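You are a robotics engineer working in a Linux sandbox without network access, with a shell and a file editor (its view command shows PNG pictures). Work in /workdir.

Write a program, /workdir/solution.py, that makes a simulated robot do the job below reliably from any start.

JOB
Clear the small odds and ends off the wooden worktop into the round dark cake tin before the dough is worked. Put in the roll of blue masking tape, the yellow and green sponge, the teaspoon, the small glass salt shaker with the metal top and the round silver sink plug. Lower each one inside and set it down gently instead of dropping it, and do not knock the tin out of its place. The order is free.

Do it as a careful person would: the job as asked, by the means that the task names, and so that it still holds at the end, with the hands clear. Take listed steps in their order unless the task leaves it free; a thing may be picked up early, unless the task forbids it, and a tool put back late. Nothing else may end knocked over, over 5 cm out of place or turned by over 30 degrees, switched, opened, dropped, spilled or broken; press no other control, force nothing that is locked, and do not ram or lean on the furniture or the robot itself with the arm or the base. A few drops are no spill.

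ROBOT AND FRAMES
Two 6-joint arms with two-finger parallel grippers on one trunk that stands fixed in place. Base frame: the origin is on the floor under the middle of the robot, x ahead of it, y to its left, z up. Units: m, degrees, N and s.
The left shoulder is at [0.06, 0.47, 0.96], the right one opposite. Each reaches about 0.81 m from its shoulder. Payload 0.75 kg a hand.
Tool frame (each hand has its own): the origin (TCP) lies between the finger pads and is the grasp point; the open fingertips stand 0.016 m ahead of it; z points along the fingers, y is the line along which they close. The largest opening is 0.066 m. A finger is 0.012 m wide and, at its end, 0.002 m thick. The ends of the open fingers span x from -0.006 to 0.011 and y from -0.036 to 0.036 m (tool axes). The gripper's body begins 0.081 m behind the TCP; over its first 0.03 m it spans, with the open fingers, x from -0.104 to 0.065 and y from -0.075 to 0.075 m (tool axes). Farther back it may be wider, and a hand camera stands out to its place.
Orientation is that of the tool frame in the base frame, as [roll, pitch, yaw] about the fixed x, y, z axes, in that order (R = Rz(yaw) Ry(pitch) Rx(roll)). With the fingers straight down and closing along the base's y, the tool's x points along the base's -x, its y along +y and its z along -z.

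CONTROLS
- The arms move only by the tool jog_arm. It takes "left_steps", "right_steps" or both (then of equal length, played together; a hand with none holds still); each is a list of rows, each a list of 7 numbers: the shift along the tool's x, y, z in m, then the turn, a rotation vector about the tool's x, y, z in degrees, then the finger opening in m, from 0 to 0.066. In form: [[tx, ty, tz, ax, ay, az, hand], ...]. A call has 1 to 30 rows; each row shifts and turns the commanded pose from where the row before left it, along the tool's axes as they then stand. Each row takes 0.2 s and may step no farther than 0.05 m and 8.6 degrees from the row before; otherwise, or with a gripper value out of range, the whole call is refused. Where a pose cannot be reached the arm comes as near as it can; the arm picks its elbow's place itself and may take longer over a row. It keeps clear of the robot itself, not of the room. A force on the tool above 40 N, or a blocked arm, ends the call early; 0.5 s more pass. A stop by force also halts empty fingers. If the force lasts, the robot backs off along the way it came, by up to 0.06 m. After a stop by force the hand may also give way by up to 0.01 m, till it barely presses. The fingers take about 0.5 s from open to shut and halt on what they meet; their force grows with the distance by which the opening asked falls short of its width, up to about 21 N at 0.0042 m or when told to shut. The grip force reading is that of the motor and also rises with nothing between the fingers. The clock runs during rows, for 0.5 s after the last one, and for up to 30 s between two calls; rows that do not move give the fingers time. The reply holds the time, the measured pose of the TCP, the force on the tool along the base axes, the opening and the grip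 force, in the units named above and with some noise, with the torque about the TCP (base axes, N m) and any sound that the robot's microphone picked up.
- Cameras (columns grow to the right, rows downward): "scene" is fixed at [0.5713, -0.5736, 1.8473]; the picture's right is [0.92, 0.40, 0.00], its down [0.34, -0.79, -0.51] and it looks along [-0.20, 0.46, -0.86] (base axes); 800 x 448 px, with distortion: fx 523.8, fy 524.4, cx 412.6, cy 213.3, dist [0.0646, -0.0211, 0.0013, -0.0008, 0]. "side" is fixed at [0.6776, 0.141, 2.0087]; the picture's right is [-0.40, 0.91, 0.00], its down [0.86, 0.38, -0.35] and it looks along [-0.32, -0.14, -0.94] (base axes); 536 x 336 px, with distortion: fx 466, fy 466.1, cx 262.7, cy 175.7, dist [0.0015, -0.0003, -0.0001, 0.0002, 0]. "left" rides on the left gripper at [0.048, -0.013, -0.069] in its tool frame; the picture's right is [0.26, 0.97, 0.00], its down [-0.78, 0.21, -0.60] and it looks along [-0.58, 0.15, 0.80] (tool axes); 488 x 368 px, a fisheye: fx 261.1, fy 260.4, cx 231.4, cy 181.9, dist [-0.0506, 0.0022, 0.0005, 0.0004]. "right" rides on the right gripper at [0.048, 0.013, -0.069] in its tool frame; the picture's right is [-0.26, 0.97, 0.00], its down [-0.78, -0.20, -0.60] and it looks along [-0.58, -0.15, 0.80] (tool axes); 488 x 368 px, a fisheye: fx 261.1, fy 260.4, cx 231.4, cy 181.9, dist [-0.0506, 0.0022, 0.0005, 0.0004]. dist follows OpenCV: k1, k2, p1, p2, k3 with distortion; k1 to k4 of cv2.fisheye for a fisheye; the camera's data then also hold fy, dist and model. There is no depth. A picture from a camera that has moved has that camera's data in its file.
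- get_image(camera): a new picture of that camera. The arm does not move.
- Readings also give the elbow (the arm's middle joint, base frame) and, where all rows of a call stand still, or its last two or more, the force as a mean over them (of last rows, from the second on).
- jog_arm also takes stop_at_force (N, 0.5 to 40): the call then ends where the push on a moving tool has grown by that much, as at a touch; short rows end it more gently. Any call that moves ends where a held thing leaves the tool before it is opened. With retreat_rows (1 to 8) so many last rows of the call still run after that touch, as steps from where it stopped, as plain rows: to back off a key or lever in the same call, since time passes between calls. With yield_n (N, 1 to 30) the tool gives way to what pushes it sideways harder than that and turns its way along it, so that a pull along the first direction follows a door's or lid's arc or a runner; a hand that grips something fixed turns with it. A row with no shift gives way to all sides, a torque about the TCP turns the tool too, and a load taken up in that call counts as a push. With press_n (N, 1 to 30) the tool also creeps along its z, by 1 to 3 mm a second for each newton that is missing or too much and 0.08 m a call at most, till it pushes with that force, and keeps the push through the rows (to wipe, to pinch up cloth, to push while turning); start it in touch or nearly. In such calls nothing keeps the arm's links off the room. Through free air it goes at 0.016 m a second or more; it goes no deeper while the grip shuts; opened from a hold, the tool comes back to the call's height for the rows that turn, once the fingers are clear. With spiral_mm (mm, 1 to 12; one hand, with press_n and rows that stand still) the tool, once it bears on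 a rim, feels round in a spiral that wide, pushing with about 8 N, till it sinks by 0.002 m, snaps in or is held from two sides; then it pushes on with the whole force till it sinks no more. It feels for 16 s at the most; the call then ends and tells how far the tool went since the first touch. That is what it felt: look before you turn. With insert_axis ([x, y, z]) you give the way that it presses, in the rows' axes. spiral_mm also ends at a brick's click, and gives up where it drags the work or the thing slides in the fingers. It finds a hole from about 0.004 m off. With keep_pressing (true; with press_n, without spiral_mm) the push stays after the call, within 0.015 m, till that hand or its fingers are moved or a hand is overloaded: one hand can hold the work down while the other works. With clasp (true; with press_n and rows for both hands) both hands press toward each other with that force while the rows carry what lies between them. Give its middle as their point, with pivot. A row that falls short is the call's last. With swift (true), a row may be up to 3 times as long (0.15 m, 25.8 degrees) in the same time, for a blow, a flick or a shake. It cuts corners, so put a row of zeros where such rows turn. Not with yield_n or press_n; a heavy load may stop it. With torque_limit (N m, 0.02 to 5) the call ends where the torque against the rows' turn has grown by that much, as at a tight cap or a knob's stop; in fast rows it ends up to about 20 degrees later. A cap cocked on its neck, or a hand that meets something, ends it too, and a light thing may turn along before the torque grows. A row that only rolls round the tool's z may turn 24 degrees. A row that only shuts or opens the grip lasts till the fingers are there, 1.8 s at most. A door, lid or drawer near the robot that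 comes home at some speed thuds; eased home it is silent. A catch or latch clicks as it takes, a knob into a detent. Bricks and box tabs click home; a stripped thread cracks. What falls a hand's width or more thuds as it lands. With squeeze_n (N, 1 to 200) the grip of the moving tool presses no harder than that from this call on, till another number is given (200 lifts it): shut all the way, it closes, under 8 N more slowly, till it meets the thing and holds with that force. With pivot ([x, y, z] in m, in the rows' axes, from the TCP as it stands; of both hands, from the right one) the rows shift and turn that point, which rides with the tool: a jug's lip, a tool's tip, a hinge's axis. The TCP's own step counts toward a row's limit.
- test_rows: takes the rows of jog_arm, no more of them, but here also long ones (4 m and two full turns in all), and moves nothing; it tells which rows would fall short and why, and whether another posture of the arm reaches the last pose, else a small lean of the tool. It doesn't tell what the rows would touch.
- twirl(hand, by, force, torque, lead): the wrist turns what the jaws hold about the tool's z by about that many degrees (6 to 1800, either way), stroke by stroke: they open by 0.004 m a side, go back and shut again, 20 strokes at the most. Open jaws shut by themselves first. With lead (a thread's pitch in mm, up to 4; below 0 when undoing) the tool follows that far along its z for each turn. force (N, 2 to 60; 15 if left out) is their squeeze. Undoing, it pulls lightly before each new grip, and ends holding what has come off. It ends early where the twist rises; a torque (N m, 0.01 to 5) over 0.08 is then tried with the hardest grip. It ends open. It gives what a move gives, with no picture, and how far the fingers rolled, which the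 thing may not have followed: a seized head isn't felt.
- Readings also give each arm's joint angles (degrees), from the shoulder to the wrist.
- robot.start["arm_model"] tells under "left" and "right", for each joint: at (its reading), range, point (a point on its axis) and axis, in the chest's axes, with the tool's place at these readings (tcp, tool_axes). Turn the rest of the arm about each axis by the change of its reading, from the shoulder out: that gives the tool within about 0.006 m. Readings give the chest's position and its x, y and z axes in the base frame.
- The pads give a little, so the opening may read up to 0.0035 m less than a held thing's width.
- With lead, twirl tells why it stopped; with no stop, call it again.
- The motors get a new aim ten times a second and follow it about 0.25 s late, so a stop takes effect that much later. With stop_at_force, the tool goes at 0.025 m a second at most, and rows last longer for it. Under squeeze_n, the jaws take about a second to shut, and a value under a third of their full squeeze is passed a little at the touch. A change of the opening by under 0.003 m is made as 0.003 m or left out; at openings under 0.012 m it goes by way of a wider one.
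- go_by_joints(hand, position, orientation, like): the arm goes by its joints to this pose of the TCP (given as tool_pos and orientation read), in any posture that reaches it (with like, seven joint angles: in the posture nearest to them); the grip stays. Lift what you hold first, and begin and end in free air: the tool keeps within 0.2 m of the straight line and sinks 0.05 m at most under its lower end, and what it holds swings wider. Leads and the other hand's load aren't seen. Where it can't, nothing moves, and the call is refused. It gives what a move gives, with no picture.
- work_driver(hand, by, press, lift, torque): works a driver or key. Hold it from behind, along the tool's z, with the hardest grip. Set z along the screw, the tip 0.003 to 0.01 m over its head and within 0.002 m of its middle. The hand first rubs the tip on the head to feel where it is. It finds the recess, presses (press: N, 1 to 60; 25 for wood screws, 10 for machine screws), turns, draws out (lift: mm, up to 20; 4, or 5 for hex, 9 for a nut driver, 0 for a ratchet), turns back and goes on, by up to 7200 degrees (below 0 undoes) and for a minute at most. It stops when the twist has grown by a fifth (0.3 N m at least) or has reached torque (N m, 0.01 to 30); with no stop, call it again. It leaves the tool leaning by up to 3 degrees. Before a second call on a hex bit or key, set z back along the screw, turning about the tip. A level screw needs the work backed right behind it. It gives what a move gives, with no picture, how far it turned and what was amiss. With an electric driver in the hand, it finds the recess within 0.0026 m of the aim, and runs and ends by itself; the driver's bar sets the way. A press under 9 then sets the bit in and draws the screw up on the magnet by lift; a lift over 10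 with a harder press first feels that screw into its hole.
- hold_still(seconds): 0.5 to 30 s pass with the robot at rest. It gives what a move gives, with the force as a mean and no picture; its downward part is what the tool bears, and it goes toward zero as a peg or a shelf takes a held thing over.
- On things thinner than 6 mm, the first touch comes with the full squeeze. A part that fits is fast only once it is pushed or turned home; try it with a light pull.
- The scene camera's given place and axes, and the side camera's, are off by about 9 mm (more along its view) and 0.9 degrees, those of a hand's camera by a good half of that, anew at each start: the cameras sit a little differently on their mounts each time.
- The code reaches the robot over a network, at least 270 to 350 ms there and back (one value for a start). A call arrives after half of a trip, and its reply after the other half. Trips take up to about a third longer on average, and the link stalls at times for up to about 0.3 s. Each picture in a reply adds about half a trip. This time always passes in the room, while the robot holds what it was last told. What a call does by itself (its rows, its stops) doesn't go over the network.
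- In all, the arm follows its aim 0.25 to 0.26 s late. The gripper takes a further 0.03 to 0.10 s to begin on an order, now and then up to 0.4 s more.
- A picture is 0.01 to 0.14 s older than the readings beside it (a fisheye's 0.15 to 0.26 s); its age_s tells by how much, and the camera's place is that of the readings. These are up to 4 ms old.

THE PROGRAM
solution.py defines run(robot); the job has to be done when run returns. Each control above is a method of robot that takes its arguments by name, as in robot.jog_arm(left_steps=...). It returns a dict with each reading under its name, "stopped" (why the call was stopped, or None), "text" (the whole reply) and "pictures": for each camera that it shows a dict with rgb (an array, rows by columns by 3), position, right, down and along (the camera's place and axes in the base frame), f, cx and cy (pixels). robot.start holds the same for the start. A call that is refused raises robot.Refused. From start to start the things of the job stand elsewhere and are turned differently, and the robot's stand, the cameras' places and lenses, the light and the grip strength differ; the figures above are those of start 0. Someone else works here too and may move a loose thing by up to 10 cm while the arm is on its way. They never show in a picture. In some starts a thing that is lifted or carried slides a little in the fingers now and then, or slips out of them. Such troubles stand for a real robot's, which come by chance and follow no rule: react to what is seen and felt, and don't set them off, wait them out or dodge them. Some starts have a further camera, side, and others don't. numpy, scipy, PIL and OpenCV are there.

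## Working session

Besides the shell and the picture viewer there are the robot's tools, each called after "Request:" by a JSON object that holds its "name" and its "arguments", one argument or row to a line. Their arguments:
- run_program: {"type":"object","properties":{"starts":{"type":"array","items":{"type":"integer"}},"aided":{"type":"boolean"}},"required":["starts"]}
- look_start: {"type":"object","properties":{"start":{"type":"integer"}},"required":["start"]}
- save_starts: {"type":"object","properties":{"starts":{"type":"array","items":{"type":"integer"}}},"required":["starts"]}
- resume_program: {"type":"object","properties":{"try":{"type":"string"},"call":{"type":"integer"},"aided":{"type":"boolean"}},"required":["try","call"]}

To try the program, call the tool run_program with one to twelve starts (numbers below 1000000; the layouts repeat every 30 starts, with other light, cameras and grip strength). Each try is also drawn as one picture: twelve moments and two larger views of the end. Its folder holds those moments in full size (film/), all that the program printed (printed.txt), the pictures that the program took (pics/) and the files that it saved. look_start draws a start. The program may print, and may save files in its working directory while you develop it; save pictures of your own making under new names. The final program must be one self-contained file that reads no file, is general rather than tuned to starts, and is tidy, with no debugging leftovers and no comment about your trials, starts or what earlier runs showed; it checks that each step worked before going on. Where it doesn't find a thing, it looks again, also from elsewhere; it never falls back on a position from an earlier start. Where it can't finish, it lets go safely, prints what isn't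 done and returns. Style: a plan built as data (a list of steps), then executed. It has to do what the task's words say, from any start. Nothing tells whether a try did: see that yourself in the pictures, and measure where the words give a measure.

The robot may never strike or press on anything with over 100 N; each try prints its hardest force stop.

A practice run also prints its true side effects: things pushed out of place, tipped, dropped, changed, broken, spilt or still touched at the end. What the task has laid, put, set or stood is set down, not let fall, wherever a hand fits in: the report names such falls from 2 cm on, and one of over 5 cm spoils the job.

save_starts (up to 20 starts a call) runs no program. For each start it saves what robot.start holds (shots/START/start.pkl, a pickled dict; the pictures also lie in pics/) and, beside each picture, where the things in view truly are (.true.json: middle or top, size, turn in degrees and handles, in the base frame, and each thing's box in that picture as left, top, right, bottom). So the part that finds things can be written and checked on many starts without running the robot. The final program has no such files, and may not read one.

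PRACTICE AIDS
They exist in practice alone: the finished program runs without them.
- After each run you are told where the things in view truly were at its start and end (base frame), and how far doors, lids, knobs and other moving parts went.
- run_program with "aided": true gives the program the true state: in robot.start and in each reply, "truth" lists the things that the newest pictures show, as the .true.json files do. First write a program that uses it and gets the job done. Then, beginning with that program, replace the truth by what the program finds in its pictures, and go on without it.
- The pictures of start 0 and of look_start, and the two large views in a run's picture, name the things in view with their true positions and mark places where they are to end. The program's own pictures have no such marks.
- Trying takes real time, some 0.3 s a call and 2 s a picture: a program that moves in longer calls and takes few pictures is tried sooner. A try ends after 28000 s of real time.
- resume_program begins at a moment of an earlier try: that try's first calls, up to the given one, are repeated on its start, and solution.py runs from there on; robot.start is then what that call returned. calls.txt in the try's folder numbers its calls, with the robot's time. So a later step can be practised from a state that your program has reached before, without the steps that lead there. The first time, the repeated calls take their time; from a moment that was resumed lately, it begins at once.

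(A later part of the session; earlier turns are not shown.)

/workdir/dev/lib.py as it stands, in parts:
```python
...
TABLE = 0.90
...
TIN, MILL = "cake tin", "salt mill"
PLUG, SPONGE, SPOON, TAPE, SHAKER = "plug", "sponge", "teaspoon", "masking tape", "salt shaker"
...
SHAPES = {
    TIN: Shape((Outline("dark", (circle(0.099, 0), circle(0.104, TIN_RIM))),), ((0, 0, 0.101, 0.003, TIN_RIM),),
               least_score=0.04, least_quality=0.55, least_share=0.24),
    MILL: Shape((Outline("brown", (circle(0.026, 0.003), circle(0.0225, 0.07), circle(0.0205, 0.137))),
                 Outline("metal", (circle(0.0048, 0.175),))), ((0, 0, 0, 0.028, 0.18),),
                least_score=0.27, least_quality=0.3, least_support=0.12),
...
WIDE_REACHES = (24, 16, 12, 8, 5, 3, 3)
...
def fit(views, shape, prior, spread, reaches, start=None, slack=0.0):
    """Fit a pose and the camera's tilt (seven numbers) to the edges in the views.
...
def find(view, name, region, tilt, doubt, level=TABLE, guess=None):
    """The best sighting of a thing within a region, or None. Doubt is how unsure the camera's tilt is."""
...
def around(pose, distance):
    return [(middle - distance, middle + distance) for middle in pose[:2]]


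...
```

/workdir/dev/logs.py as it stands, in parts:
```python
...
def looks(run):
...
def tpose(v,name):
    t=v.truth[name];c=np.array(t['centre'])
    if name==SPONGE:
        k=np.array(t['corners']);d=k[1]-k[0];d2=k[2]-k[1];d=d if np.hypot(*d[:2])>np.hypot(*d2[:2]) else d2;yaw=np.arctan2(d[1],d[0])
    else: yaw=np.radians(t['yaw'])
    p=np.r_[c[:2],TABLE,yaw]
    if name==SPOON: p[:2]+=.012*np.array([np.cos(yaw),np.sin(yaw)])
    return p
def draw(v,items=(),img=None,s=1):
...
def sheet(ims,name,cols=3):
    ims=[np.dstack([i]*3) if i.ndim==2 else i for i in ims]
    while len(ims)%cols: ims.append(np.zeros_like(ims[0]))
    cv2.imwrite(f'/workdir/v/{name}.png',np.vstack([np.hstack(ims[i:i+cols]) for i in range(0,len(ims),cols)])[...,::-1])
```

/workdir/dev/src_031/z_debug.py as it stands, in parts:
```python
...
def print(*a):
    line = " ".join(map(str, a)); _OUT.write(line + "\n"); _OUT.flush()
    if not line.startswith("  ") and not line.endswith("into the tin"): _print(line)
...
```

Request:
{"name": "run_program", "arguments": {
  "starts": [207,208,209,210,237,239],
  "aided": true
}}

```text
start 207: the program ran to its end; ended at 672 s after 246 calls; force stops 0; side effects: none; picture: runs/033_start207/film.png
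truly, at the start (base frame, m): masking tape middle [0.396, 0.456, 0.912], turned 102.0 degrees; cake tin middle [0.483, 0.01, 0.937], turned -90.0 degrees; sponge middle [0.52, -0.176, 0.916]; teaspoon middle [0.514, 0.221, 0.907], turned 109.0 degrees; salt shaker middle [0.363, 0.252, 0.944], turned 131.0 degrees; plug middle [0.426, -0.322, 0.913], turned 108.0 degrees
truly, at the end (base frame, m): masking tape middle [0.503, 0.036, 0.953], turned 47.0 degrees; cake tin middle [0.483, 0.01, 0.937], turned -90.0 degrees; sponge middle [0.498, 0.042, 0.92]; teaspoon middle [0.508, 0.027, 0.938], turned 150.0 degrees; salt shaker middle [0.433, -0.024, 0.948], turned 101.0 degrees; plug middle [0.507, -0.043, 0.917], turned 121.0 degrees; salt mill middle [0.5, -0.48, 0.99], turned -90.0 degrees; kitchen scale tare button middle [0.359, 0.805, 0.919], slid to -0.0 (shut 0.0, open 0.002)
truly, parts that move: kitchen scale tare button slides from 0 (shut) to 2 (open) mm: -0 at the start, -0 to -0 on the way, -0 at the end; right pantry cupboard door turns from 0 (shut) to 108 (open) degrees: 0 at the start, 0 to 0 on the way, 0 at the end
plug: right hand, to a handier place
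plug: right hand, to a handier place
plug: right hand, to a handier place
   !! 148s stopped in row 5 (right hand): the held thing left the tool; the commanded pose is now the []
Setback: the load has left the right hand
plug: right hand, to a handier place
All five things have been set down in the tin.
cpu 205 robot 672.1

start 208: the program ran to its end; ended at 832 s after 295 calls; force stops 0; side effects: none; picture: runs/033_start208/film.png
truly, at the start (base frame, m): masking tape middle [0.384, 0.438, 0.912], turned 16.0 degrees; cake tin middle [0.378, 0.05, 0.937], turned -160.0 degrees; sponge middle [0.471, -0.16, 0.916]; teaspoon middle [0.427, 0.298, 0.907], turned 41.0 degrees; salt shaker middle [0.315, 0.267, 0.944], turned -148.0 degrees; plug middle [0.433, -0.267, 0.913], turned 146.0 degrees; salt mill middle [0.45, -0.48, 0.99], turned -90.0 degrees
truly, at the end (base frame, m): masking tape middle [0.382, 0.072, 0.951], turned -29.0 degrees; cake tin middle [0.378, 0.05, 0.937], turned -160.0 degrees; sponge middle [0.37, 0.083, 0.92]; teaspoon middle [0.389, 0.076, 0.937], turned -176.0 degrees; salt shaker middle [0.356, -0.01, 0.948], turned -138.0 degrees; plug middle [0.427, 0.031, 0.917], turned 127.0 degrees; salt mill middle [0.45, -0.48, 0.99], turned -90.0 degrees; kitchen scale tare button middle [0.309, 0.805, 0.919], slid to -0.0 (shut 0.0, open 0.002)
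truly, parts that move: kitchen scale tare button slides from 0 (shut) to 2 (open) mm: -0 at the start, -0 to -0 on the way, -0 at the end; right pantry cupboard door turns from 0 (shut) to 108 (open) degrees: 0 at the start, 0 to 0 on the way, 0 at the end; left pantry cupboard door turns from 0 (shut) to 108 (open) degrees: 0 at the start, 0 to 0 on the way, 0 at the end; top tool unit drawer slides from 0 (shut) to 475 (open) mm: 0 at the start, 0 to 0 on the way, 0 at the end
   !! 122s stopped in row 5 (right hand): the held thing left the tool; the commanded pose is now the []
Setback: the load has left the right hand
   !! 213s stopped in row 6 (right hand): the held thing left the tool; the commanded pose is now the []
Setback: the load has left the right hand
Setback: the plug is not where it was
   !! 600s stopped in row 5 (left hand): the held thing left the tool; the commanded pose is now the  []
Setback: the load has left the left hand
All five things have been set down in the tin.
cpu 343 robot 831.7

start 209: the program ran to its end; ended at 477 s after 179 calls; force stops 0; side effects: none; picture: runs/033_start209/film.png
truly, at the start (base frame, m): masking tape middle [0.438, 0.499, 0.912], turned 49.0 degrees; cake tin middle [0.373, 0.058, 0.937], turned 77.0 degrees; sponge middle [0.391, -0.34, 0.916]; teaspoon middle [0.471, 0.254, 0.907], turned 161.0 degrees; salt shaker middle [0.376, 0.363, 0.944], turned -79.0 degrees; plug middle [0.346, -0.234, 0.913], turned 58.0 degrees; salt mill middle [0.45, -0.48, 0.99], turned -90.0 degrees
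truly, at the end (base frame, m): masking tape middle [0.368, 0.071, 0.946], turned 0.0 degrees; cake tin middle [0.37, 0.056, 0.937], turned 77.0 degrees; sponge middle [0.349, 0.098, 0.92]; teaspoon middle [0.366, 0.093, 0.939], turned -157.0 degrees; salt shaker middle [0.346, -0.003, 0.948], turned -121.0 degrees; plug middle [0.412, 0.027, 0.917], turned 69.0 degrees; salt mill middle [0.45, -0.48, 0.99], turned -90.0 degrees; kitchen scale tare button middle [0.309, 0.805, 0.919], slid to -0.0 (shut 0.0, open 0.002); kitchen scale middle [0.395, 0.86, 0.909], turned -90.0 degrees
truly, parts that move: kitchen scale tare button slides from 0 (shut) to 2 (open) mm: -0 at the start, -0 to -0 on the way, -0 at the end; top tool unit drawer slides from 0 (shut) to 475 (open) mm: 0 at the start, 0 to 0 on the way, 0 at the end
All five things have been set down in the tin.
cpu 167 robot 477.1

start 210: the program ran to its end; ended at 767 s after 302 calls; force stops 1, the hardest at 40 N; side effects: none; picture: runs/033_start210/film.png
truly, at the start (base frame, m): masking tape middle [0.379, 0.399, 0.912], turned -143.0 degrees; cake tin middle [0.483, 0.01, 0.937], turned -90.0 degrees; sponge middle [0.483, -0.344, 0.916]; teaspoon middle [0.527, 0.19, 0.907], turned 39.0 degrees; salt shaker middle [0.38, 0.205, 0.944], turned -164.0 degrees; plug middle [0.455, -0.182, 0.913], turned -117.0 degrees; salt mill middle [0.5, -0.48, 0.99], turned -90.0 degrees
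truly, at the end (base frame, m): masking tape middle [0.5, 0.011, 0.952], turned -170.0 degrees; cake tin middle [0.488, 0.001, 0.937], turned -89.0 degrees; sponge middle [0.516, 0.021, 0.92]; teaspoon middle [0.5, 0.029, 0.94], turned -38.0 degrees; salt shaker middle [0.427, 0.023, 0.948], turned 179.0 degrees; plug middle [0.498, -0.064, 0.939], turned -159.0 degrees; salt mill middle [0.5, -0.48, 0.99], turned -90.0 degrees; kitchen scale tare button middle [0.359, 0.805, 0.919], slid to -0.0 (shut 0.0, open 0.002)
truly, parts that move: kitchen scale tare button slides from 0 (shut) to 2 (open) mm: -0 at the start, -0 to -0 on the way, -0 at the end; second tool unit drawer slides from 0 (shut) to 475 (open) mm: 0 at the start, 0 to 0 on the way, 0 at the end
plug: right hand, to a handier place
plug: right hand, to a handier place
plug: right hand, to a handier place
   !! 234s stopped in row 10 (left hand): the force on the tool passed its limit at 40 N (the reading []
Setback: the plug did not come to rest at its place in the tin
   !! 555s stopped in row 5 (left hand): the held thing left the tool; the commanded pose is now the  []
Setback: the load has left the left hand
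All five things have been set down in the tin.
cpu 249 robot 765.6

start 237: the program ran to its end; ended at 641 s after 233 calls; force stops 0; side effects: none; picture: runs/033_start237/film.png
truly, at the start (base frame, m): masking tape middle [0.396, 0.456, 0.912], turned 102.0 degrees; cake tin middle [0.483, 0.01, 0.937], turned -90.0 degrees; sponge middle [0.52, -0.176, 0.916]; teaspoon middle [0.514, 0.221, 0.907], turned 109.0 degrees; salt shaker middle [0.363, 0.252, 0.944], turned 131.0 degrees; plug middle [0.426, -0.322, 0.913], turned 108.0 degrees
truly, at the end (base frame, m): masking tape middle [0.497, 0.038, 0.951], turned 54.0 degrees; cake tin middle [0.482, 0.009, 0.937], turned -90.0 degrees; sponge middle [0.49, 0.041, 0.92]; teaspoon middle [0.492, 0.037, 0.938], turned 146.0 degrees; salt shaker middle [0.454, -0.042, 0.948], turned 116.0 degrees; plug middle [0.528, -0.03, 0.917], turned 102.0 degrees; salt mill middle [0.5, -0.48, 0.99], turned -90.0 degrees
truly, parts that move: kitchen scale tare button slides from 0 (shut) to 2 (open) mm: -0 at the start, -0 to -0 on the way, -0 at the end; right pantry cupboard door turns from 0 (shut) to 108 (open) degrees: 0 at the start, 0 to 0 on the way, 0 at the end; top tool unit drawer slides from 0 (shut) to 475 (open) mm: 0 at the start, 0 to 0 on the way, 0 at the end; second tool unit drawer slides from 0 (shut) to 475 (open) mm: 0 at the start, 0 to 0 on the way, 0 at the end
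plug: right hand, to a handier place
   !! 127s stopped in row 13 (right hand): the held thing left the tool; the commanded pose is now th []
Setback: the load has left the right hand
plug: right hand, to a handier place
All five things have been set down in the tin.
cpu 192 robot 640.4

start 239: the program ran to its end; ended at 568 s after 207 calls; force stops 0; side effects: none; picture: runs/033_start239/film.png
truly, at the start (base frame, m): masking tape middle [0.438, 0.499, 0.912], turned 49.0 degrees; cake tin middle [0.373, 0.058, 0.937], turned 77.0 degrees; sponge middle [0.391, -0.34, 0.916]; teaspoon middle [0.471, 0.254, 0.907], turned 161.0 degrees; salt shaker middle [0.376, 0.363, 0.944], turned -79.0 degrees; plug middle [0.346, -0.234, 0.913], turned 58.0 degrees; salt mill middle [0.45, -0.48, 0.99], turned -90.0 degrees
truly, at the end (base frame, m): masking tape middle [0.38, 0.097, 0.951], turned 6.0 degrees; cake tin middle [0.372, 0.058, 0.937], turned 77.0 degrees; sponge middle [0.376, 0.094, 0.92]; teaspoon middle [0.373, 0.084, 0.938], turned -19.0 degrees; salt shaker middle [0.328, 0.01, 0.948], turned -138.0 degrees; plug middle [0.414, 0.015, 0.917], turned 57.0 degrees; salt mill middle [0.45, -0.48, 0.99], turned -90.0 degrees; kitchen scale tare button middle [0.309, 0.805, 0.919], slid to -0.0 (shut 0.0, open 0.002); kitchen scale middle [0.395, 0.86, 0.909], turned -90.0 degrees
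truly, parts that move: kitchen scale tare button slides from 0 (shut) to 2 (open) mm: -0 at the start, -0 to -0 on the way, -0 at the end; top tool unit drawer slides from 0 (shut) to 475 (open) mm: 0 at the start, 0 to 0 on the way, 0 at the end
plug: right hand, to a handier place
All five things have been set down in the tin.
cpu 188 robot 567.8
```

```bash
cd /workdir; cp dev/final_031.py solution.py; awk '/^sponge/{exit} {print}' runs/033_start210/full.txt | grep -n '' | awk -F: '{n=$1; $1=""; print n":"$0}' | sed -n '1,400p' | grep -v '^[0-9]*:  *\[' | cut -c1-175; echo; awk '/^sponge/{exit} {print}' runs/033_start210/full.txt | grep -A60 'plug: left hand, into' | grep '^      \[' | cut -c1-200 | head -70
```

```text
9:    survey ke tin [2 1] z0.0 | t mill [7 2] z0.0 | g tape [-12  -8] z0.0 | sponge [6 7] z0.0 | plug [-4  8] z0.0 | shaker [-13   1] z0.0 | - | aspoon [-26   8] z0.0 
11:    sight True shaker [-4  3] z-1.7 [ 0.2 -0.8 -0. ] q0.73
12:    refine True shaker [-2  4] z-1.4 [ 1.3 -2.1 -0. ] q0.55
15:    sight True plug [-2  7] z-0.8 [-0.   0.3  0. ] q1.00
16:    refine True plug [2 4] z0.6 [-1.2 -1.4  0. ] q0.99
18:    survey ke tin [4 4] z0.0 | t mill [15 -2] z0.0 | g tape [-5 -3] z0.0 | sponge [11  2] z0.0 | plug [2 3] z0.0 | shaker [-4  7] z0.0 | - | aspoon [-9 16] z0.0 
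19:    step lean -10 hold [0.0, 0.0, 0.021, 0.0, 0.0] room 47/33 from [0.457, -0.179, 0.9, 4.189] to [0.388, -0.11, 0.9, 10.734]
20: plug  right hand, to a handier place
23:    sight True plug [2 3] z-1.3 [-1.4 -1.4  0. ] q1.00
24:    nb ke tin [4 4] z0.0
26:    refine False plug [-18 -48] z-1.3 [-1.4 -1.4  0. ] q0.00
27:    step lean -10 hold [0.0, 0.0, 0.021, 0.0, 0.0] room 38/52 from [0.457, -0.179, 0.899, 3.142] to [0.353, -0.11, 0.9, 9.687]
28: plug  right hand, to a handier place
32:    sight True plug [2 4] z-0.1 [-1.2 -1.5  0. ] q1.00
33:    nb ke tin [4 4] z0.0
34:    step lean -15 hold [0.0, 0.0, 0.021, 0.0, 0.0] room 31/73 from [0.477, -0.127, 0.9, 4.712] to [0.353, -0.15, 0.9, 10.996]
35: plug  right hand, to a handier place
39:    sight True plug [2 3] z-0.1 [-1.3 -1.5  0. ] q1.00
40:    nb ke tin [4 4] z0.0
42:    refine True plug [0 2] z0.5 [-2.1 -0.3  0. ] q1.00
43:    nb ke tin [4 4] z0.0
55:   lowered +0.2 True xy [ 2. -1.]
60:    step lean 45 hold [0.0, 0.0, 0.021, 0.0, 0.0] room 24/17 from [0.353, -0.15, 0.9, 11.781] to [0.527, -0.026, 0.904, 5.498]
61: plug  left hand, into the tin
64:    sight True plug [ 6 12] z-4.7 [ 0.6 -2.8 -0.1] q0.69
65:    nb ke tin [4 4] z0.0
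67:    refine True plug [ 9 10] z-3.1 [-0.2 -4.6 -0.3] q0.70
68:    nb ke tin [4 4] z0.0
70:    refine True plug [8 8] z-2.9 [-0.4 -4.5 -0.7] q0.73
71:    nb ke tin [4 4] z0.0
80:    held off [-4. -6.  1.] tilt 1 w 19.4
81:    sight False ke tin [4 4] z0.0 [-0.4 -4.5 -0.7] q0.16
83:    held off [-4. -7.  1.] tilt 1 w 19.4
84:    sight False ke tin [4 4] z0.0 [-0.4 -4.5 -0.7] q0.19
86:    held off [-3. -7.  0.] tilt 3 w 19.0
87:    sight False ke tin [4 4] z0.0 [-0.4 -4.5 -0.7] q0.22
89:    held off [-4. -7.  1.] tilt 2 w 19.0
90:    sight False ke tin [4 4] z0.0 [-0.4 -4.5 -0.7] q0.14
91:    sight True ke tin [-1 -7] z-2.4 [ 0.3 -4.5 -0.7] q0.16
93:    held off [-3. -7.  1.] tilt 2 w 19.0
94:    sight False ke tin [-1 -7] z-2.4 [ 0.3 -4.5 -0.7] q0.00
96:    TIN MOVED [ 4. -5.  0.]
98:    TIN MOVED [ 2. -2.  0.]
101:   lowered +17.2 True xy [ 1. -1.]
103: Setback  the plug did not come to rest at its place in the tin
108:   lowered +15.7 True xy [ 3. -1.]
124:    survey ke tin [6 1] z0.0 | t mill [ 5 -4] z0.0 | g tape [ 9 -9] z0.0 | sponge [ 5 -1] z0.0 | plug [3 1] z0.0 | shaker [ 17 -13] z0.0 | - | aspoon [11  6] z0.0 
125:    step lean 50 hold [0.0, 0.0, 0.021, 0.0, 0.0] room 12/10 from [0.379, -0.172, 0.9, 5.498] to [0.506, -0.047, 0.904, 4.974]
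126: plug  left hand, into the tin
130:    sight True plug [11 11] z-2.2 [ 0.3 -5.3 -0.7] q0.81
131:    nb ke tin [6 1] z0.0
133:    refine True plug [10 10] z-3.2 [ 0.2 -4.8 -0.9] q0.69
134:    nb ke tin [6 1] z0.0
141:    held off [-4. -6. -6.] tilt 1 w 19.0
142:    sight False ke tin [6 1] z0.0 [ 0.2 -4.8 -0.9] q0.14
144:    held off [-5. -5. -7.] tilt 2 w 19.0
145:    sight False ke tin [6 1] z0.0 [ 0.2 -4.8 -0.9] q0.18
147:    held off [-4. -5. -7.] tilt 1 w 19.0
148:    sight False ke tin [6 1] z0.0 [ 0.2 -4.8 -0.9] q0.19
150:    held off [-5. -5. -7.] tilt 1 w 19.0
151:    sight False ke tin [6 1] z0.0 [ 0.2 -4.8 -0.9] q0.20
152:    sight True ke tin [  2 -13] z1.4 [-0.1 -5.  -0.9] q0.14
154:    held off [-5. -5. -6.] tilt 1 w 19.0
155:    sight False ke tin [  2 -13] z1.4 [-0.1 -5.  -0.9] q0.00
156:    TIN MOVED [-1. -8.  1.]
159:    TIN MOVED [ 1. -3.  0.]
162:   lowered +20.8 True xy [ 2. -2.]
167:    placed ke tin [1 0] z1.4 t0 | plug [ 1 15] z5.4 t55
168:    step lean -30 hold [0.033, 0.019, 0.02, 0.785, 0.0] room 51/6 from [0.488, -0.345, 0.9, 1.823] to [0.522, 0.009, 0.905, 2.88]

      [209s r 27r  [0.29, -0.5001, 1.1598] w66.0 g0.1 F[2.3, 0.4, -8.7]  ]
      [216s l 30r  [0.29, -0.0873, 1.0172] w66.0 g0.1 F[-3.4, 15.1, -1.1]  ]
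      [219s l 9r  [0.3389, -0.1203, 0.9472] w66.0 g0.0 F[-9.3, 23.4, -0.5]  ]
      [221s l 2r  [0.344, -0.123, 0.9517] w66.0 g0.1 F[-10.7, 26.7, -3.0]  ]
      [223s l 2r  [0.344, -0.1233, 0.9512] w39.9 g0.0 F[-11.2, 24.4, -2.8]  ]
      [226s l 9r  [0.3592, -0.1407, 0.9284] w39.9 g0.0 F[-12.5, 29.2, -2.5]  ]
      [227s l 4r  [0.3597, -0.141, 0.9277] w24.1 g0.1 F[-9.0, 20.6, -1.0]  ]
      [229s l 2r {'squeeze_n': 200} [0.3602, -0.141, 0.9277] w19.4 g25.1 F[0.5, 0.2, 3.4]  ]
      [231s l 5r  [0.3615, -0.1412, 0.9541] w19.4 g25.2 F[-1.3, 1.3, -10.1]  ]
      [234s l 17r  [0.4157, -0.0976, 1.0341] w19.4 g24.6 F[-6.7, 10.8, -5.2] stopped in row 10 (left hand): the force on the tool passed its limit at 40 N (the readings are from after the stop); the c
      [235s l 2r  [0.4152, -0.0977, 1.0344] w19.4 g25.5 F[-6.3, 13.5, -6.3]  ]
      [238s l 10r  [0.5196, -0.0214, 1.0297] w19.4 g25.1 F[12.7, -14.7, 4.6]  ]
      [241s l 10r  [0.4575, 0.0396, 1.0471] w19.4 g24.6 F[17.8, -16.9, 4.1]  ]
      [244s l 6r  [0.4955, 0.0613, 1.0286] w19.0 g25.1 F[-17.0, 13.9, -5.2]  ]
      [246s l 6r  [0.4852, 0.0137, 1.0315] w19.0 g24.6 F[-12.8, 13.7, -3.8]  ]
      [249s l 8r  [0.5198, -0.0322, 1.0163] w19.0 g24.6 F[-22.1, 25.3, -6.9]  ]
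      [252s l 8r  [0.521, -0.0337, 0.9999] w19.0 g25.2 F[21.8, -21.7, 9.5]  ]
      [255s l 8r  [0.5161, -0.035, 0.9561] w19.0 g25.2 F[-5.0, 6.0, 2.6]  ]
      [256s l 5r  [0.5212, -0.0362, 0.9493] w19.0 g25.4 F[13.8, -15.5, 14.4]  ]
      [258s l 4r  [0.5203, -0.0351, 0.949] w18.9 g25.2 F[17.5, -21.9, 16.4]  ]
      [262s l 16r  [0.5183, -0.0299, 1.0004] w18.9 g24.8 F[-11.1, 11.2, -9.9]  ]
      [266s l 17r  [0.3593, -0.1414, 0.9654] w18.9 g25.6 F[1.4, -3.8, 5.2]  ]
      [269s l 8r  [0.3622, -0.1419, 0.943] w18.9 g25.3 F[3.4, -9.1, 11.1]  ]
      [270s l 3r  [0.3626, -0.1425, 0.9429] w18.9 g25.0 F[3.8, -9.8, 13.0]  ]
      [272s l 3r  [0.3625, -0.1421, 0.9429] w18.9 g25.1 F[12.2, -25.5, 17.2]  ]
      [274s l 5r  [0.3558, -0.1391, 0.9202] w32.0 g0.1 F[0.7, -0.7, 4.8]  ]
      [276s l 9r  [0.3517, -0.1367, 0.9556] w32.0 g0.0 F[-2.6, 6.6, -8.4]  ]
      [278s l 2r  [0.3506, -0.1373, 0.9565] w0.0 g20.3 F[0.2, 0.8, -8.1]  ]
      [279s l 3r  [0.3509, -0.1373, 0.9577] w66.0 g0.1 F[1.4, -1.9, -5.6]  ]
      [281s l 2r  [0.3507, -0.1375, 0.9584] w66.0 g0.1 F[1.9, -2.6, -5.5]  ]
      [283s l 8r  [0.343, -0.1193, 1.0317] w66.0 g0.0 F[8.0, -17.1, -0.1]  ]
      [284s l 2r  [0.3429, -0.1191, 1.0321] w66.0 g0.1 F[7.2, -16.4, -0.6]  ]
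      [288s l 16r  [0.356, 0.1722, 1.156] w66.0 g0.1 F[-1.7, 1.2, -10.8]  ]
      [292s l 9r  [0.3607, 0.3108, 1.1601] w66.0 g0.0 F[16.9, -10.2, 13.8]  ]
      [294s l 8r  [0.3597, 0.4393, 1.1588] w66.0 g0.1 F[17.4, -3.4, 13.0]  ]
      [297s l 8r  [0.3589, 0.5591, 1.1617] w66.0 g0.0 F[-11.8, -4.7, -12.9]  ]
      [302s r 17r  [0.3639, -0.1686, 1.1576] w66.0 g0.0 F[-17.1, -17.1, -18.9]  ]
      [305s r 9r  [0.3601, -0.3106, 1.1611] w66.0 g0.1 F[14.6, 7.4, 11.6]  ]
      [345s r 7r  [0.2889, -0.5016, 1.1611] w66.0 g0.1 F[10.5, -2.7, 10.9]  ]
      [352s l 30r  [0.3137, -0.0901, 1.0144] w66.0 g0.0 F[-5.0, 16.1, -1.3]  ]
      [353s l 3r  [0.3055, -0.0976, 1.0135] w66.0 g0.1 F[-0.9, 5.2, 3.1]  ]
      [356s l 10r  [0.3624, -0.1359, 0.9486] w66.0 g0.0 F[-10.3, 26.6, -2.4]  ]
      [358s l 2r  [0.3624, -0.1369, 0.949] w39.9 g0.1 F[-10.4, 25.9, -1.8]  ]
      [361s l 10r  [0.3816, -0.1577, 0.9266] w39.9 g0.1 F[-13.1, 31.5, -2.7]  ]
      [363s l 4r  [0.3828, -0.1579, 0.9274] w24.1 g0.1 F[-8.6, 20.1, 0.7]  ]
      [364s l 2r {'squeeze_n': 200} [0.3832, -0.1579, 0.9275] w19.0 g24.9 F[-2.8, 7.4, 3.1]  ]
      [366s l 5r  [0.3845, -0.1574, 0.9556] w19.0 g24.7 F[-1.5, 3.8, -10.8]  ]
      [371s l 20r  [0.5005, -0.0402, 1.0365] w19.0 g25.0 F[-12.2, 9.8, -1.0]  ]
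      [374s l 9r  [0.4786, 0.0424, 1.033] w19.0 g25.4 F[20.6, -13.7, 2.4]  ]
      [376s l 5r  [0.4859, 0.0076, 1.0379] w19.0 g24.5 F[-20.0, 16.8, -6.6]  ]
      [379s l 6r  [0.4405, 0.0203, 1.035] w19.0 g25.0 F[19.0, -15.4, 3.6]  ]
      [382s l 10r  [0.4986, -0.0531, 1.016] w19.0 g25.2 F[-24.2, 24.0, -6.1]  ]
      [385s l 8r  [0.5015, -0.0566, 0.999] w19.0 g25.3 F[4.9, -3.5, 11.1]  ]
      [388s l 8r  [0.4986, -0.0548, 0.9566] w19.0 g25.3 F[-13.7, 12.9, 0.7]  ]
      [389s l 4r  [0.5015, -0.0573, 0.9564] w19.0 g24.7 F[6.2, -5.3, 11.7]  ]
      [391s l 4r  [0.5029, -0.0578, 0.9559] w18.9 g25.5 F[7.9, -6.8, 17.1]  ]
      [393s l 5r  [0.5037, -0.0532, 0.9372] w32.0 g0.2 F[10.8, -7.9, 10.0]  ]
      [396s l 13r  [0.4974, -0.0463, 0.9982] w32.0 g0.1 F[-0.9, 1.9, -10.2]  ]
      [398s l 2r  [0.4976, -0.0457, 1.0018] w0.0 g19.6 F[7.5, -5.1, -4.2]  ]
      [400s l 3r  [0.4978, -0.046, 1.006] w66.0 g0.1 F[22.4, -17.7, 3.4]  ]
```

View /workdir/runs/033_start210/film.png

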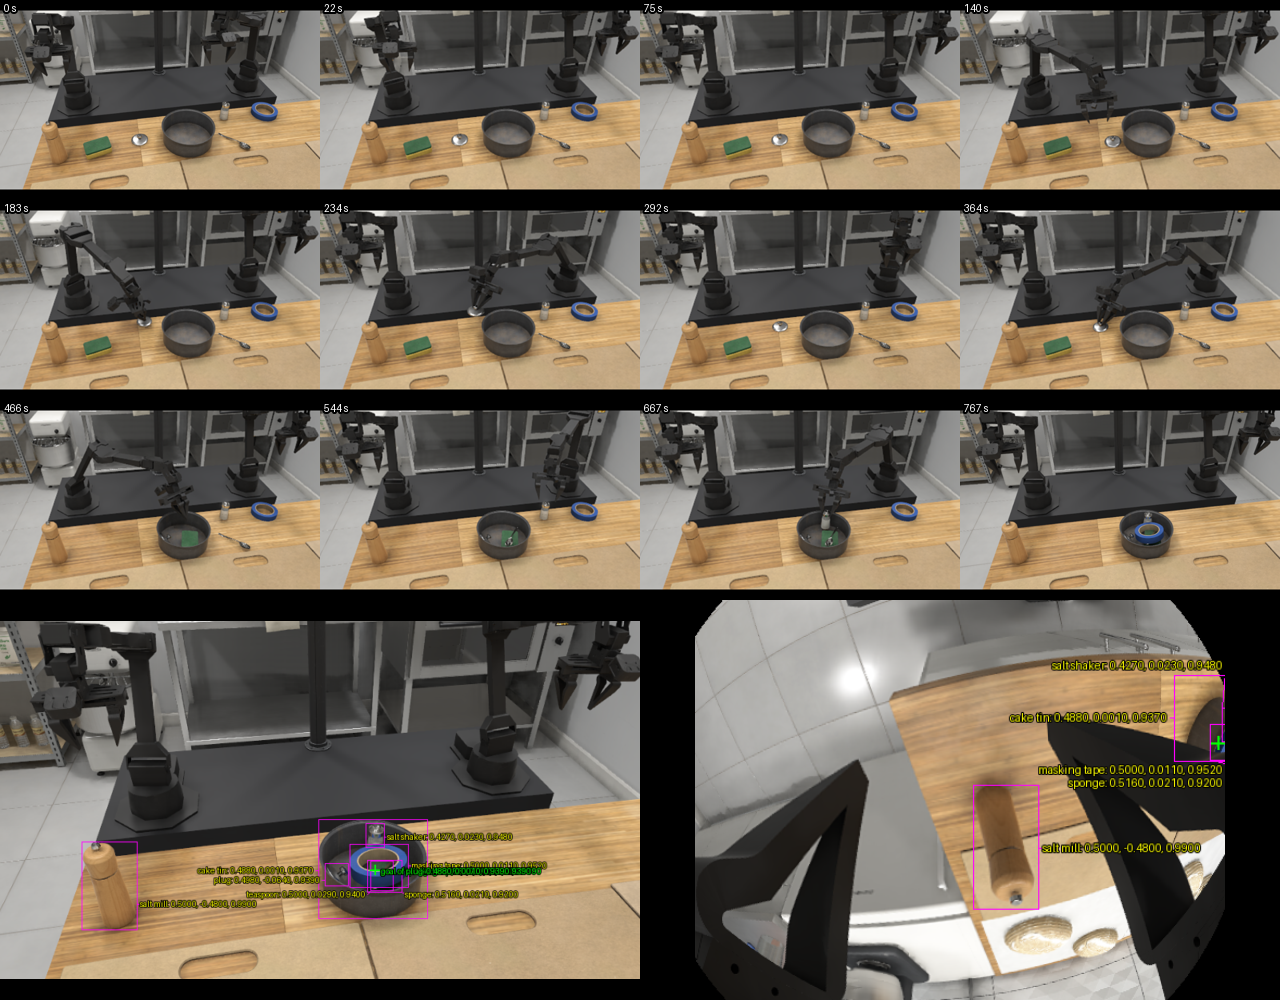

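```bash
cd /workdir; cat src/c_vision.py; cat dev/logs.py; ls runs/*/log.pkl | wc -l; grep -c 'sight False ke tin' runs/0{2[6-9],3}*/full.txt | grep -v ':0' | tr '\n' ' '
```

```text
# ---------------------------------------------------------------- vision

WORKSPACE = ((0.12, 0.72), (-0.72, 0.72))
MAP_STEP = 0.002
WIDE_REACHES = (24, 16, 12, 8, 5, 3, 3)
FINGERS = Shape(tuple(
    Outline("finger", tuple(np.array([[x, side * (WIDE_OPEN / 2 + y), z] for x in span for y in (0, thickness)])
                            for span, thickness, z in (((-0.002, 0.0078), 0.0012, 0.0165),
                                                       ((-0.008, 0.0159), 0.0102, -0.0155))))
    for side in (-1, 1)), ())


class View:
    """A picture with its camera. The camera may truly be tilted a little about the pivot."""

    def __init__(self, picture, origin=None, axes=None, pivot=None, side=None):
        self.picture, self.side = picture, side
        self.origin = np.array(picture["position"]) if origin is None else origin
        self.axes = np.array([picture[key] for key in ("right", "down", "along")]) if axes is None else axes
        self.pivot = self.origin if pivot is None else pivot
        rows, columns = np.indices(picture["rgb"].shape[:2])
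        lens = 1.03 * picture["f"] if picture["model"] == "fisheye" else np.inf
        self.hidden = (np.hypot(columns - picture["cx"], rows - picture["cy"]) > lens).astype(np.uint8)
        self.maps = {}

    def project(self, points, tilt=(0, 0, 0)):
        picture, k = self.picture, self.picture["dist"]
        x, y, z = np.moveaxis(((points - self.pivot) @ spin(tilt) + self.pivot - self.origin) @ self.axes.T, -1, 0)
        if picture["model"] == "fisheye":
            radius = np.hypot(x, y) + 1e-9
            angle = np.arctan2(radius, z)
            scale = angle * np.polyval([*k[::-1], 1], angle ** 2) / radius
            x, y = x * scale, y * scale
        else:
            x, y = x / z, y / z
            square = x * x + y * y
            scale = np.polyval([k[4], k[1], k[0], 1], square) + 2 * (k[2] * y + k[3] * x)
            x, y = x * scale + k[3] * square, y * scale + k[2] * square
        return np.stack([x * picture["f"] + picture["cx"], y * picture["fy"] + picture["cy"]], -1)

    def without(self, points, tilt=(0, 0, 0)):
        """The same view, less what a convex body covers."""
        view = copy.copy(self)
        hull = cv2.convexHull(np.round(self.project(points, tilt)).astype(np.int32))
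        view.hidden = cv2.polylines(cv2.fillConvexPoly(self.hidden.copy(), hull, 1), [hull], True, 1, 4)
        view.maps = {}
        return view

    def evidence(self, colour):
        """How much each pixel has a colour, from 0 to 1, judged against the wood; NaN where hidden."""
        if colour not in self.maps:
            red, green, blue = cv2.split(cv2.GaussianBlur(self.picture["rgb"].astype(np.float32), (0, 0), 0.7))
            warmth = (red - blue) / (red + blue + 20)
            wood = (warmth > 0.15) & (red > 80)
            wood_warmth, wood_red = (np.median(warmth[wood]), np.median(red[wood])) if wood.any() else (0.3, 170)
            other = np.maximum(red, blue)
            value = {
                "blue": lambda: (-warmth - 0.05) / 0.2,
                "green": lambda: (green - other) / (green + other + 20) / 0.12,
                "metal": lambda: (wood_warmth - warmth - 0.05) / 0.2,
                "dark": lambda: np.log(0.8 * wood_red / (red + 5)) / 0.8,
                "brown": lambda: np.minimum((warmth - wood_warmth + 0.35 * np.log(wood_red / (red + 5))) / 0.2,
                                            (warmth - wood_warmth + 0.1) / 0.1),
                "finger": lambda: 1.2 - red / 150,
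            }[colour]()
            self.maps[colour] = np.where(self.hidden, np.nan, np.clip(value, 0, 1)).astype(np.float32)
        return self.maps[colour]

    def sample(self, colour, pixels):
        return cv2.remap(self.evidence(colour), pixels.astype(np.float32), None, cv2.INTER_LINEAR, borderValue=np.nan)


@dataclass
class Sighting:
    """A fitted pose with the camera's tilt, and the shares met of the outline in sight and of the whole outline."""
    pose: np.ndarray
    tilt: np.ndarray
    quality: float
    share: float


def pixels_of(view, points, state):
    return view.project(placed(points, state), state[4:])


def trace(view, outline, state, count=64):
    """Evenly spread points of an outline as the camera sees it, with outward normals in the picture."""
    points = np.vstack(outline.loops)
    pixels = pixels_of(view, points, state)
    if len(outline.loops) == 1:
        order = np.arange(len(points))[::-1]
    else:
        order = cv2.convexHull(pixels.astype(np.float32), returnPoints=False)[:, 0]
    order = np.r_[order, order[0]]
    run = np.r_[0, np.cumsum(np.linalg.norm(np.diff(pixels[order], axis=0), axis=1))]
    along = (np.arange(count) + 0.5) / count * run[-1] + np.array([[-1], [0], [1]])
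    before, middle, after = np.stack([np.interp(along % run[-1], run, axis) for axis in points[order].T], -1)
    tangent = pixels_of(view, after, state) - pixels_of(view, before, state)
    return middle, tangent[:, ::-1] * [1, -1] / (np.linalg.norm(tangent, axis=1, keepdims=True) + 1e-9)


def match_edges(view, outline, state, reach):
    """Look for the colour's edge across the outline, up to so many pixels to either side."""
    points, normals = trace(view, outline, state)
    pixels = pixels_of(view, points, state)
    offsets = np.arange(-reach - 2, reach + 2.1, 0.5)
    profile = outline.sign * view.sample(outline.colour, pixels[:, None] + offsets[:, None] * normals[:, None])
    drop = np.lib.stride_tricks.sliding_window_view(profile, 9, axis=1) @ np.array([1, 1, 1, 1, 0, -1, -1, -1, -1]) / 4
    offsets = offsets[4:-4]
    seen = np.isfinite(drop[:, len(offsets) // 2])
    if outline.colour == "dark":
        # Against a dark background there is no edge to be seen.
        seen &= profile[:, profile.shape[1] // 2 + 6] < 0.6
    drop = np.nan_to_num(drop)
    best = np.argmax(drop * (1 - 0.3 * (offsets / reach) ** 2), axis=1)[:, None]
    peak = np.take_along_axis(drop, best, 1)
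    weight = np.maximum(drop - 0.6 * peak, 0) * (np.abs(offsets - offsets[best]) <= 2) + 1e-9 * (offsets == 0)
    edge = (pixels * normals).sum(1) + weight @ offsets / weight.sum(1)
    shown = np.ones(len(points), bool)
    if outline.behind is not None:
        cover = cv2.convexHull(pixels_of(view, outline.behind, state).astype(np.float32))
        shown &= [cv2.pointPolygonTest(cover, pixel, False) < 0 for pixel in pixels.tolist()]
    return view, points, normals, edge, np.clip((peak[:, 0] - 0.15) / 0.3, 0, 1) * shown, seen & shown, shown


def fit(views, shape, prior, spread, reaches, start=None, slack=0.0):
    """Fit a pose and the camera's tilt (seven numbers) to the edges in the views.

    An edge counts as met within a pixel and a half or, if that is more, within slack metres.
    """
    state = np.array(prior if start is None else start, float)
    stiffness = np.maximum(spread, 1e-6) ** -2.0
    for reach in reaches:
        matches = [match_edges(view, outline, state, reach)
                   for view in views for outline in shape.seen_from(view.origin - prior[:3])]
        misses = [np.concatenate([(pixels_of(view, points, state + nudge) * normals).sum(1) - edge
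                                  for view, points, normals, edge, *_ in matches])
                  for nudge in 1e-4 * np.eye(8, 7, -1)]
        miss, slope = misses[0], (np.array(misses[1:]) - misses[0]).T / 1e-4
        strength, seen, shown = (np.concatenate([match[i] for match in matches]) for i in (4, 5, 6))
        step = np.zeros(7)
        for scale in (reach, reach / 2, reach / 3, reach / 3):
            weight = 2 * strength / reach ** 2 / (1 + ((miss + slope @ step) / scale) ** 2) ** 2
            step = np.linalg.solve(slope.T * weight @ slope + np.diag(stiffness),
                                   stiffness * (prior - state) - slope.T @ (weight * miss))
        state += step
    close = np.abs(miss + slope @ step) < np.maximum(1.5, slack * np.linalg.norm(slope[:, :3], axis=1))
    met, seen, shown = (counts.reshape(len(views), -1).sum(1) for counts in (strength * close, seen, shown))
    quality = (met / np.maximum(seen, shape.least_share * shown)).min()
    return Sighting(state[:4], state[4:], float(quality), float(met.sum() / shown.sum()))


def contrast_map(view, outline, points, tilt):
    """How a colour stands out from its surroundings on a plane. Broad patches of it are background."""
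    pixels = view.project(points, tilt)
    value = view.sample(outline.colour, pixels)
    seen, value = np.isfinite(value), np.nan_to_num(value)
    if outline.colour == "metal":
        width = int((np.ptp(outline.loops[0][:, 1]) + 0.02) / MAP_STEP) | 1
        broad = cv2.morphologyEx(((value > 0.25) | ~seen).astype(np.uint8), cv2.MORPH_OPEN,
                                 cv2.getStructuringElement(cv2.MORPH_ELLIPSE, (width, width)))
        coloured = (view.sample("blue", pixels) > 0.6) | (view.sample("green", pixels) > 0.6)
        seen &= cv2.dilate(broad | cv2.medianBlur(coloured.astype(np.uint8), 3), np.ones((5, 5))) == 0
    seen = seen.astype(np.float32)
    surround = cv2.GaussianBlur(value * seen, (0, 0), 5) / (cv2.GaussianBlur(seen, (0, 0), 5) + 1e-6)
    return outline.sign * (value - surround) * seen


def search(view, shape, region, level, tilt, count=3):
    """The best places for a shape that stands at a level, by correlation on maps of its loops' planes."""
    xs, ys = (np.arange(low - 0.1, high + 0.1, MAP_STEP) for low, high in region)
    grid = np.stack([*np.meshgrid(xs, ys, indexing="ij"), np.zeros((len(xs), len(ys)))], -1)
    layers = [(loop, contrast_map(view, outline, grid + (level + loop[:, 2].mean()) * UP, tilt))
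              for outline in shape.outlines for loop in outline.loops]
    yaws = np.arange(0, shape.period or 0.1, np.radians(7.5))
    scores = np.zeros((len(yaws), len(xs), len(ys)), np.float32)
    for score, yaw in zip(scores, yaws):
        for loop, contrast in layers:
            corners = (loop @ turn(2, -yaw))[:, 1::-1] / MAP_STEP
            half = int(np.abs(corners).max()) + 12
            polygon = np.round(4 * (corners + half) + 1.5).astype(np.int32)
            fine = cv2.fillPoly(np.zeros((8 * half + 4,) * 2, np.float32), [polygon], 1)
            mask = cv2.resize(fine, None, fx=0.25, fy=0.25, interpolation=cv2.INTER_AREA)
            ideal = (mask * (mask - cv2.GaussianBlur(mask, (0, 0), 5))).sum()
            score += cv2.filter2D(contrast, -1, mask / ideal / len(layers), borderType=cv2.BORDER_CONSTANT)
    best, turned = scores.max(0), scores.argmax(0)
    margin = round(0.1 / MAP_STEP)
    within = np.pad(np.ones(np.subtract(best.shape, 2 * margin), bool), margin)
    peaks = within & (best == cv2.dilate(best, np.ones((15, 15))))
    ranked = sorted(zip(*np.nonzero(peaks)), key=lambda cell: -best[cell])[:count]
    return [(float(best[i, j]), np.array([xs[i], ys[j], level, yaws[turned[i, j]]])) for i, j in ranked]


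def find(view, name, region, tilt, doubt, level=TABLE, guess=None):
    """The best sighting of a thing within a region, or None. Doubt is how unsure the camera's tilt is."""
    shape = SHAPES[name]
    spread = np.array([0.01, 0.01, 0.004, 0.15 * bool(shape.period), doubt, doubt, doubt / 2])
    sightings = [fit([view], shape, np.r_[pose, tilt], spread, (9, 6, 4, 3, 3))
                 for score, pose in search(view, shape, region, level, tilt) if score > shape.least_score]
    if guess is not None:
        sightings.append(fit([view], shape, np.r_[guess, tilt], spread, WIDE_REACHES))
    return max((s for s in sightings if s.quality > shape.least_quality), key=lambda s: s.share, default=None)


def around(pose, distance):
    return [(middle - distance, middle + distance) for middle in pose[:2]]


def calibrate(picture, origin, axes):
    """The hand camera's true place and axes in the tool frame, from the outline of the open fingers."""
    view = View(picture, origin, axes)
    spread = np.array([0.005, 0.005, 0.006, 0, 0.01, 0.01, 0.01])
    found = max((fit([view], FINGERS, np.zeros(7), spread, (16, 12, 8, 5, 3, 3, 3), [x, y, z, 0, 0, 0, 0])
                 for x in (-0.005, 0.005) for y in (-0.004, 0.004) for z in (-0.006, 0.006)),
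                key=lambda sighting: sighting.quality)
    return origin - found.pose[:3], axes @ spin(found.tilt).T, found.quality


import sys,pickle,glob,time
sys.path.insert(0,'/workdir/dev')
from lib import *
import lib
def looks(run):
    out=[]
    for e in pickle.load(open(f'/workdir/runs/{run}/log.pkl','rb')):
        if e[0]=='look':
            _,side,pic,origin,axes,pivot,rot,width,load,tilt,truth,poses,packed=e[:13]
            v=View(pic,origin,axes,pivot,side)
            for body in [*np.split(finger_points(width),2),*([] if load is None else load if load.ndim==3 else [load])]: v=v.without(pivot+body@rot.T)
            v.side,v.rot,v.width,v.load,v.tilt,v.truth,v.poses,v.packed=side,rot,width,load,tilt,truth,poses,packed
            out.append(v)
    return out
def tpose(v,name):
    t=v.truth[name];c=np.array(t['centre'])
    if name==SPONGE:
        k=np.array(t['corners']);d=k[1]-k[0];d2=k[2]-k[1];d=d if np.hypot(*d[:2])>np.hypot(*d2[:2]) else d2;yaw=np.arctan2(d[1],d[0])
    else: yaw=np.radians(t['yaw'])
    p=np.r_[c[:2],TABLE,yaw]
    if name==SPOON: p[:2]+=.012*np.array([np.cos(yaw),np.sin(yaw)])
    return p
def draw(v,items=(),img=None,s=1):
    im=(v.picture['rgb'] if img is None else img).copy()
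    im=cv2.resize(im,None,fx=s,fy=s,interpolation=cv2.INTER_CUBIC)
    c,_=cv2.findContours(cv2.resize(v.hidden,None,fx=s,fy=s,interpolation=cv2.INTER_NEAREST),cv2.RETR_LIST,cv2.CHAIN_APPROX_NONE);cv2.drawContours(im,c,-1,(255,0,255),1)
    for outlines,state,col in items:
        for o in outlines:
            p,_=trace(v,o,state)
            for x,y in (pixels_of(v,p,state)+.5)*s-.5: cv2.circle(im,(int(round(x)),int(round(y))),1,col,-1)
    return im
def sheet(ims,name,cols=3):
    ims=[np.dstack([i]*3) if i.ndim==2 else i for i in ims]
    while len(ims)%cols: ims.append(np.zeros_like(ims[0]))
    cv2.imwrite(f'/workdir/v/{name}.png',np.vstack([np.hstack(ims[i:i+cols]) for i in range(0,len(ims),cols)])[...,::-1])
117
runs/029_start125/full.txt:2 runs/029_start56/full.txt:2 runs/029_start59/full.txt:8 runs/029_start63/full.txt:2 runs/029_start70/full.txt:3 runs/029_start78/full.txt:2 runs/030_start104/full.txt:2 runs/030_start40/full.txt:9 runs/030_start59/full.txt:5 runs/030_start70/full.txt:9 runs/030_start86/full.txt:2 runs/032_start147/full.txt:3 runs/033_start207/full.txt:9 runs/033_start208/full.txt:2 runs/033_start209/full.txt:2 runs/033_start210/full.txt:12 runs/033_start237/full.txt:6 runs/033_start239/full.txt:3 
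```

```bash
cd /workdir; cat > dev/h9.py <<'EOF'
from logs import *
L=looks('033_start210')
V=[v for v in L if v.load is not None and PLUG not in v.packed and v.side=='left']
ims=[]
for v in V:
    s=find(v,TIN,around(v.poses[TIN],.13),v.tilt,.02,guess=v.poses[TIN])
    t=tpose(v,TIN)
    print(v.pivot.round(3),None if s is None else (((s.pose-t)[:3]*1e3).round(),np.degrees(s.tilt).round(1),round(s.quality,2),round(s.share,2)))
    ims.append(draw(v,[(SHAPES[TIN].outlines,np.r_[t,v.tilt],(0,255,0))]+([] if s is None else [(SHAPES[TIN].outlines,np.r_[s.pose,s.tilt],(255,0,0))])))
sheet(ims[:5]+ims[5:9],'a')
for W in (V[:4],V[5:9]):
    v=W[0]; t=tpose(v,TIN)
    for sp in ([.015,.015,.004,0,.04,.04,.01],[.01,.01,.004,0,.02,.02,.01],[.006,.006,.003,0,.01,.01,.005]):
        s=fit(W,SHAPES[TIN],np.r_[v.poses[TIN][:2],TABLE,0,v.tilt],np.array(sp),WIDE_REACHES,slack=.001)
        print(((s.pose-t)[:3]*1e3).round(),np.degrees(s.tilt).round(1),round(s.quality,2),round(s.share,2))
EOF
cd dev; python h9.py
```

```text
[ 0.52  -0.021  1.03 ] (array([-1., -7., -2.]), array([ 0.3, -4.5, -0.7]), 0.65, 0.16)
[0.458 0.04  1.047] (array([-1.,  1., -1.]), array([-0.3, -4.5, -0.7]), 0.8, 0.19)
[0.496 0.061 1.029] (array([1., 1., 1.]), array([ 0.3, -4.5, -0.6]), 0.91, 0.22)
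[0.485 0.014 1.032] (array([  8., -12.,  -1.]), array([-0.2, -4.4, -0.7]), 0.59, 0.14)
[ 0.52  -0.032  1.016] None
[ 0.5   -0.04   1.036] (array([  2., -13.,   1.]), array([-0.1, -5. , -0.9]), 0.59, 0.14)
[0.479 0.042 1.033] (array([4., 2., 5.]), array([ 0.7, -4.6, -0.9]), 0.71, 0.18)
[0.486 0.008 1.038] (array([ 3., -5.,  5.]), array([ 0.8, -5.2, -1. ]), 0.78, 0.19)
[0.44  0.02  1.035] (array([ 3., -4.,  3.]), array([ 0.7, -4.5, -0.9]), 0.85, 0.2)
[ 0.499 -0.053  1.016] None
[ 9.  4. -1.] [ 2.8 -6.1 -0.8] 0.26 0.14
[3. 2. 1.] [ 0.9 -5.7 -0.7] 0.2 0.12
[ 2. -0.  2.] [-0.1 -4.6 -0.7] 0.2 0.11
[6. 5. 5.] [ 3.1 -5.9 -1.1] 0.26 0.18
[7. 3. 6.] [ 2.1 -5.9 -1. ] 0.2 0.16
[ 3. -4.  5.] [ 0.5 -5.  -0.9] 0.26 0.11
```

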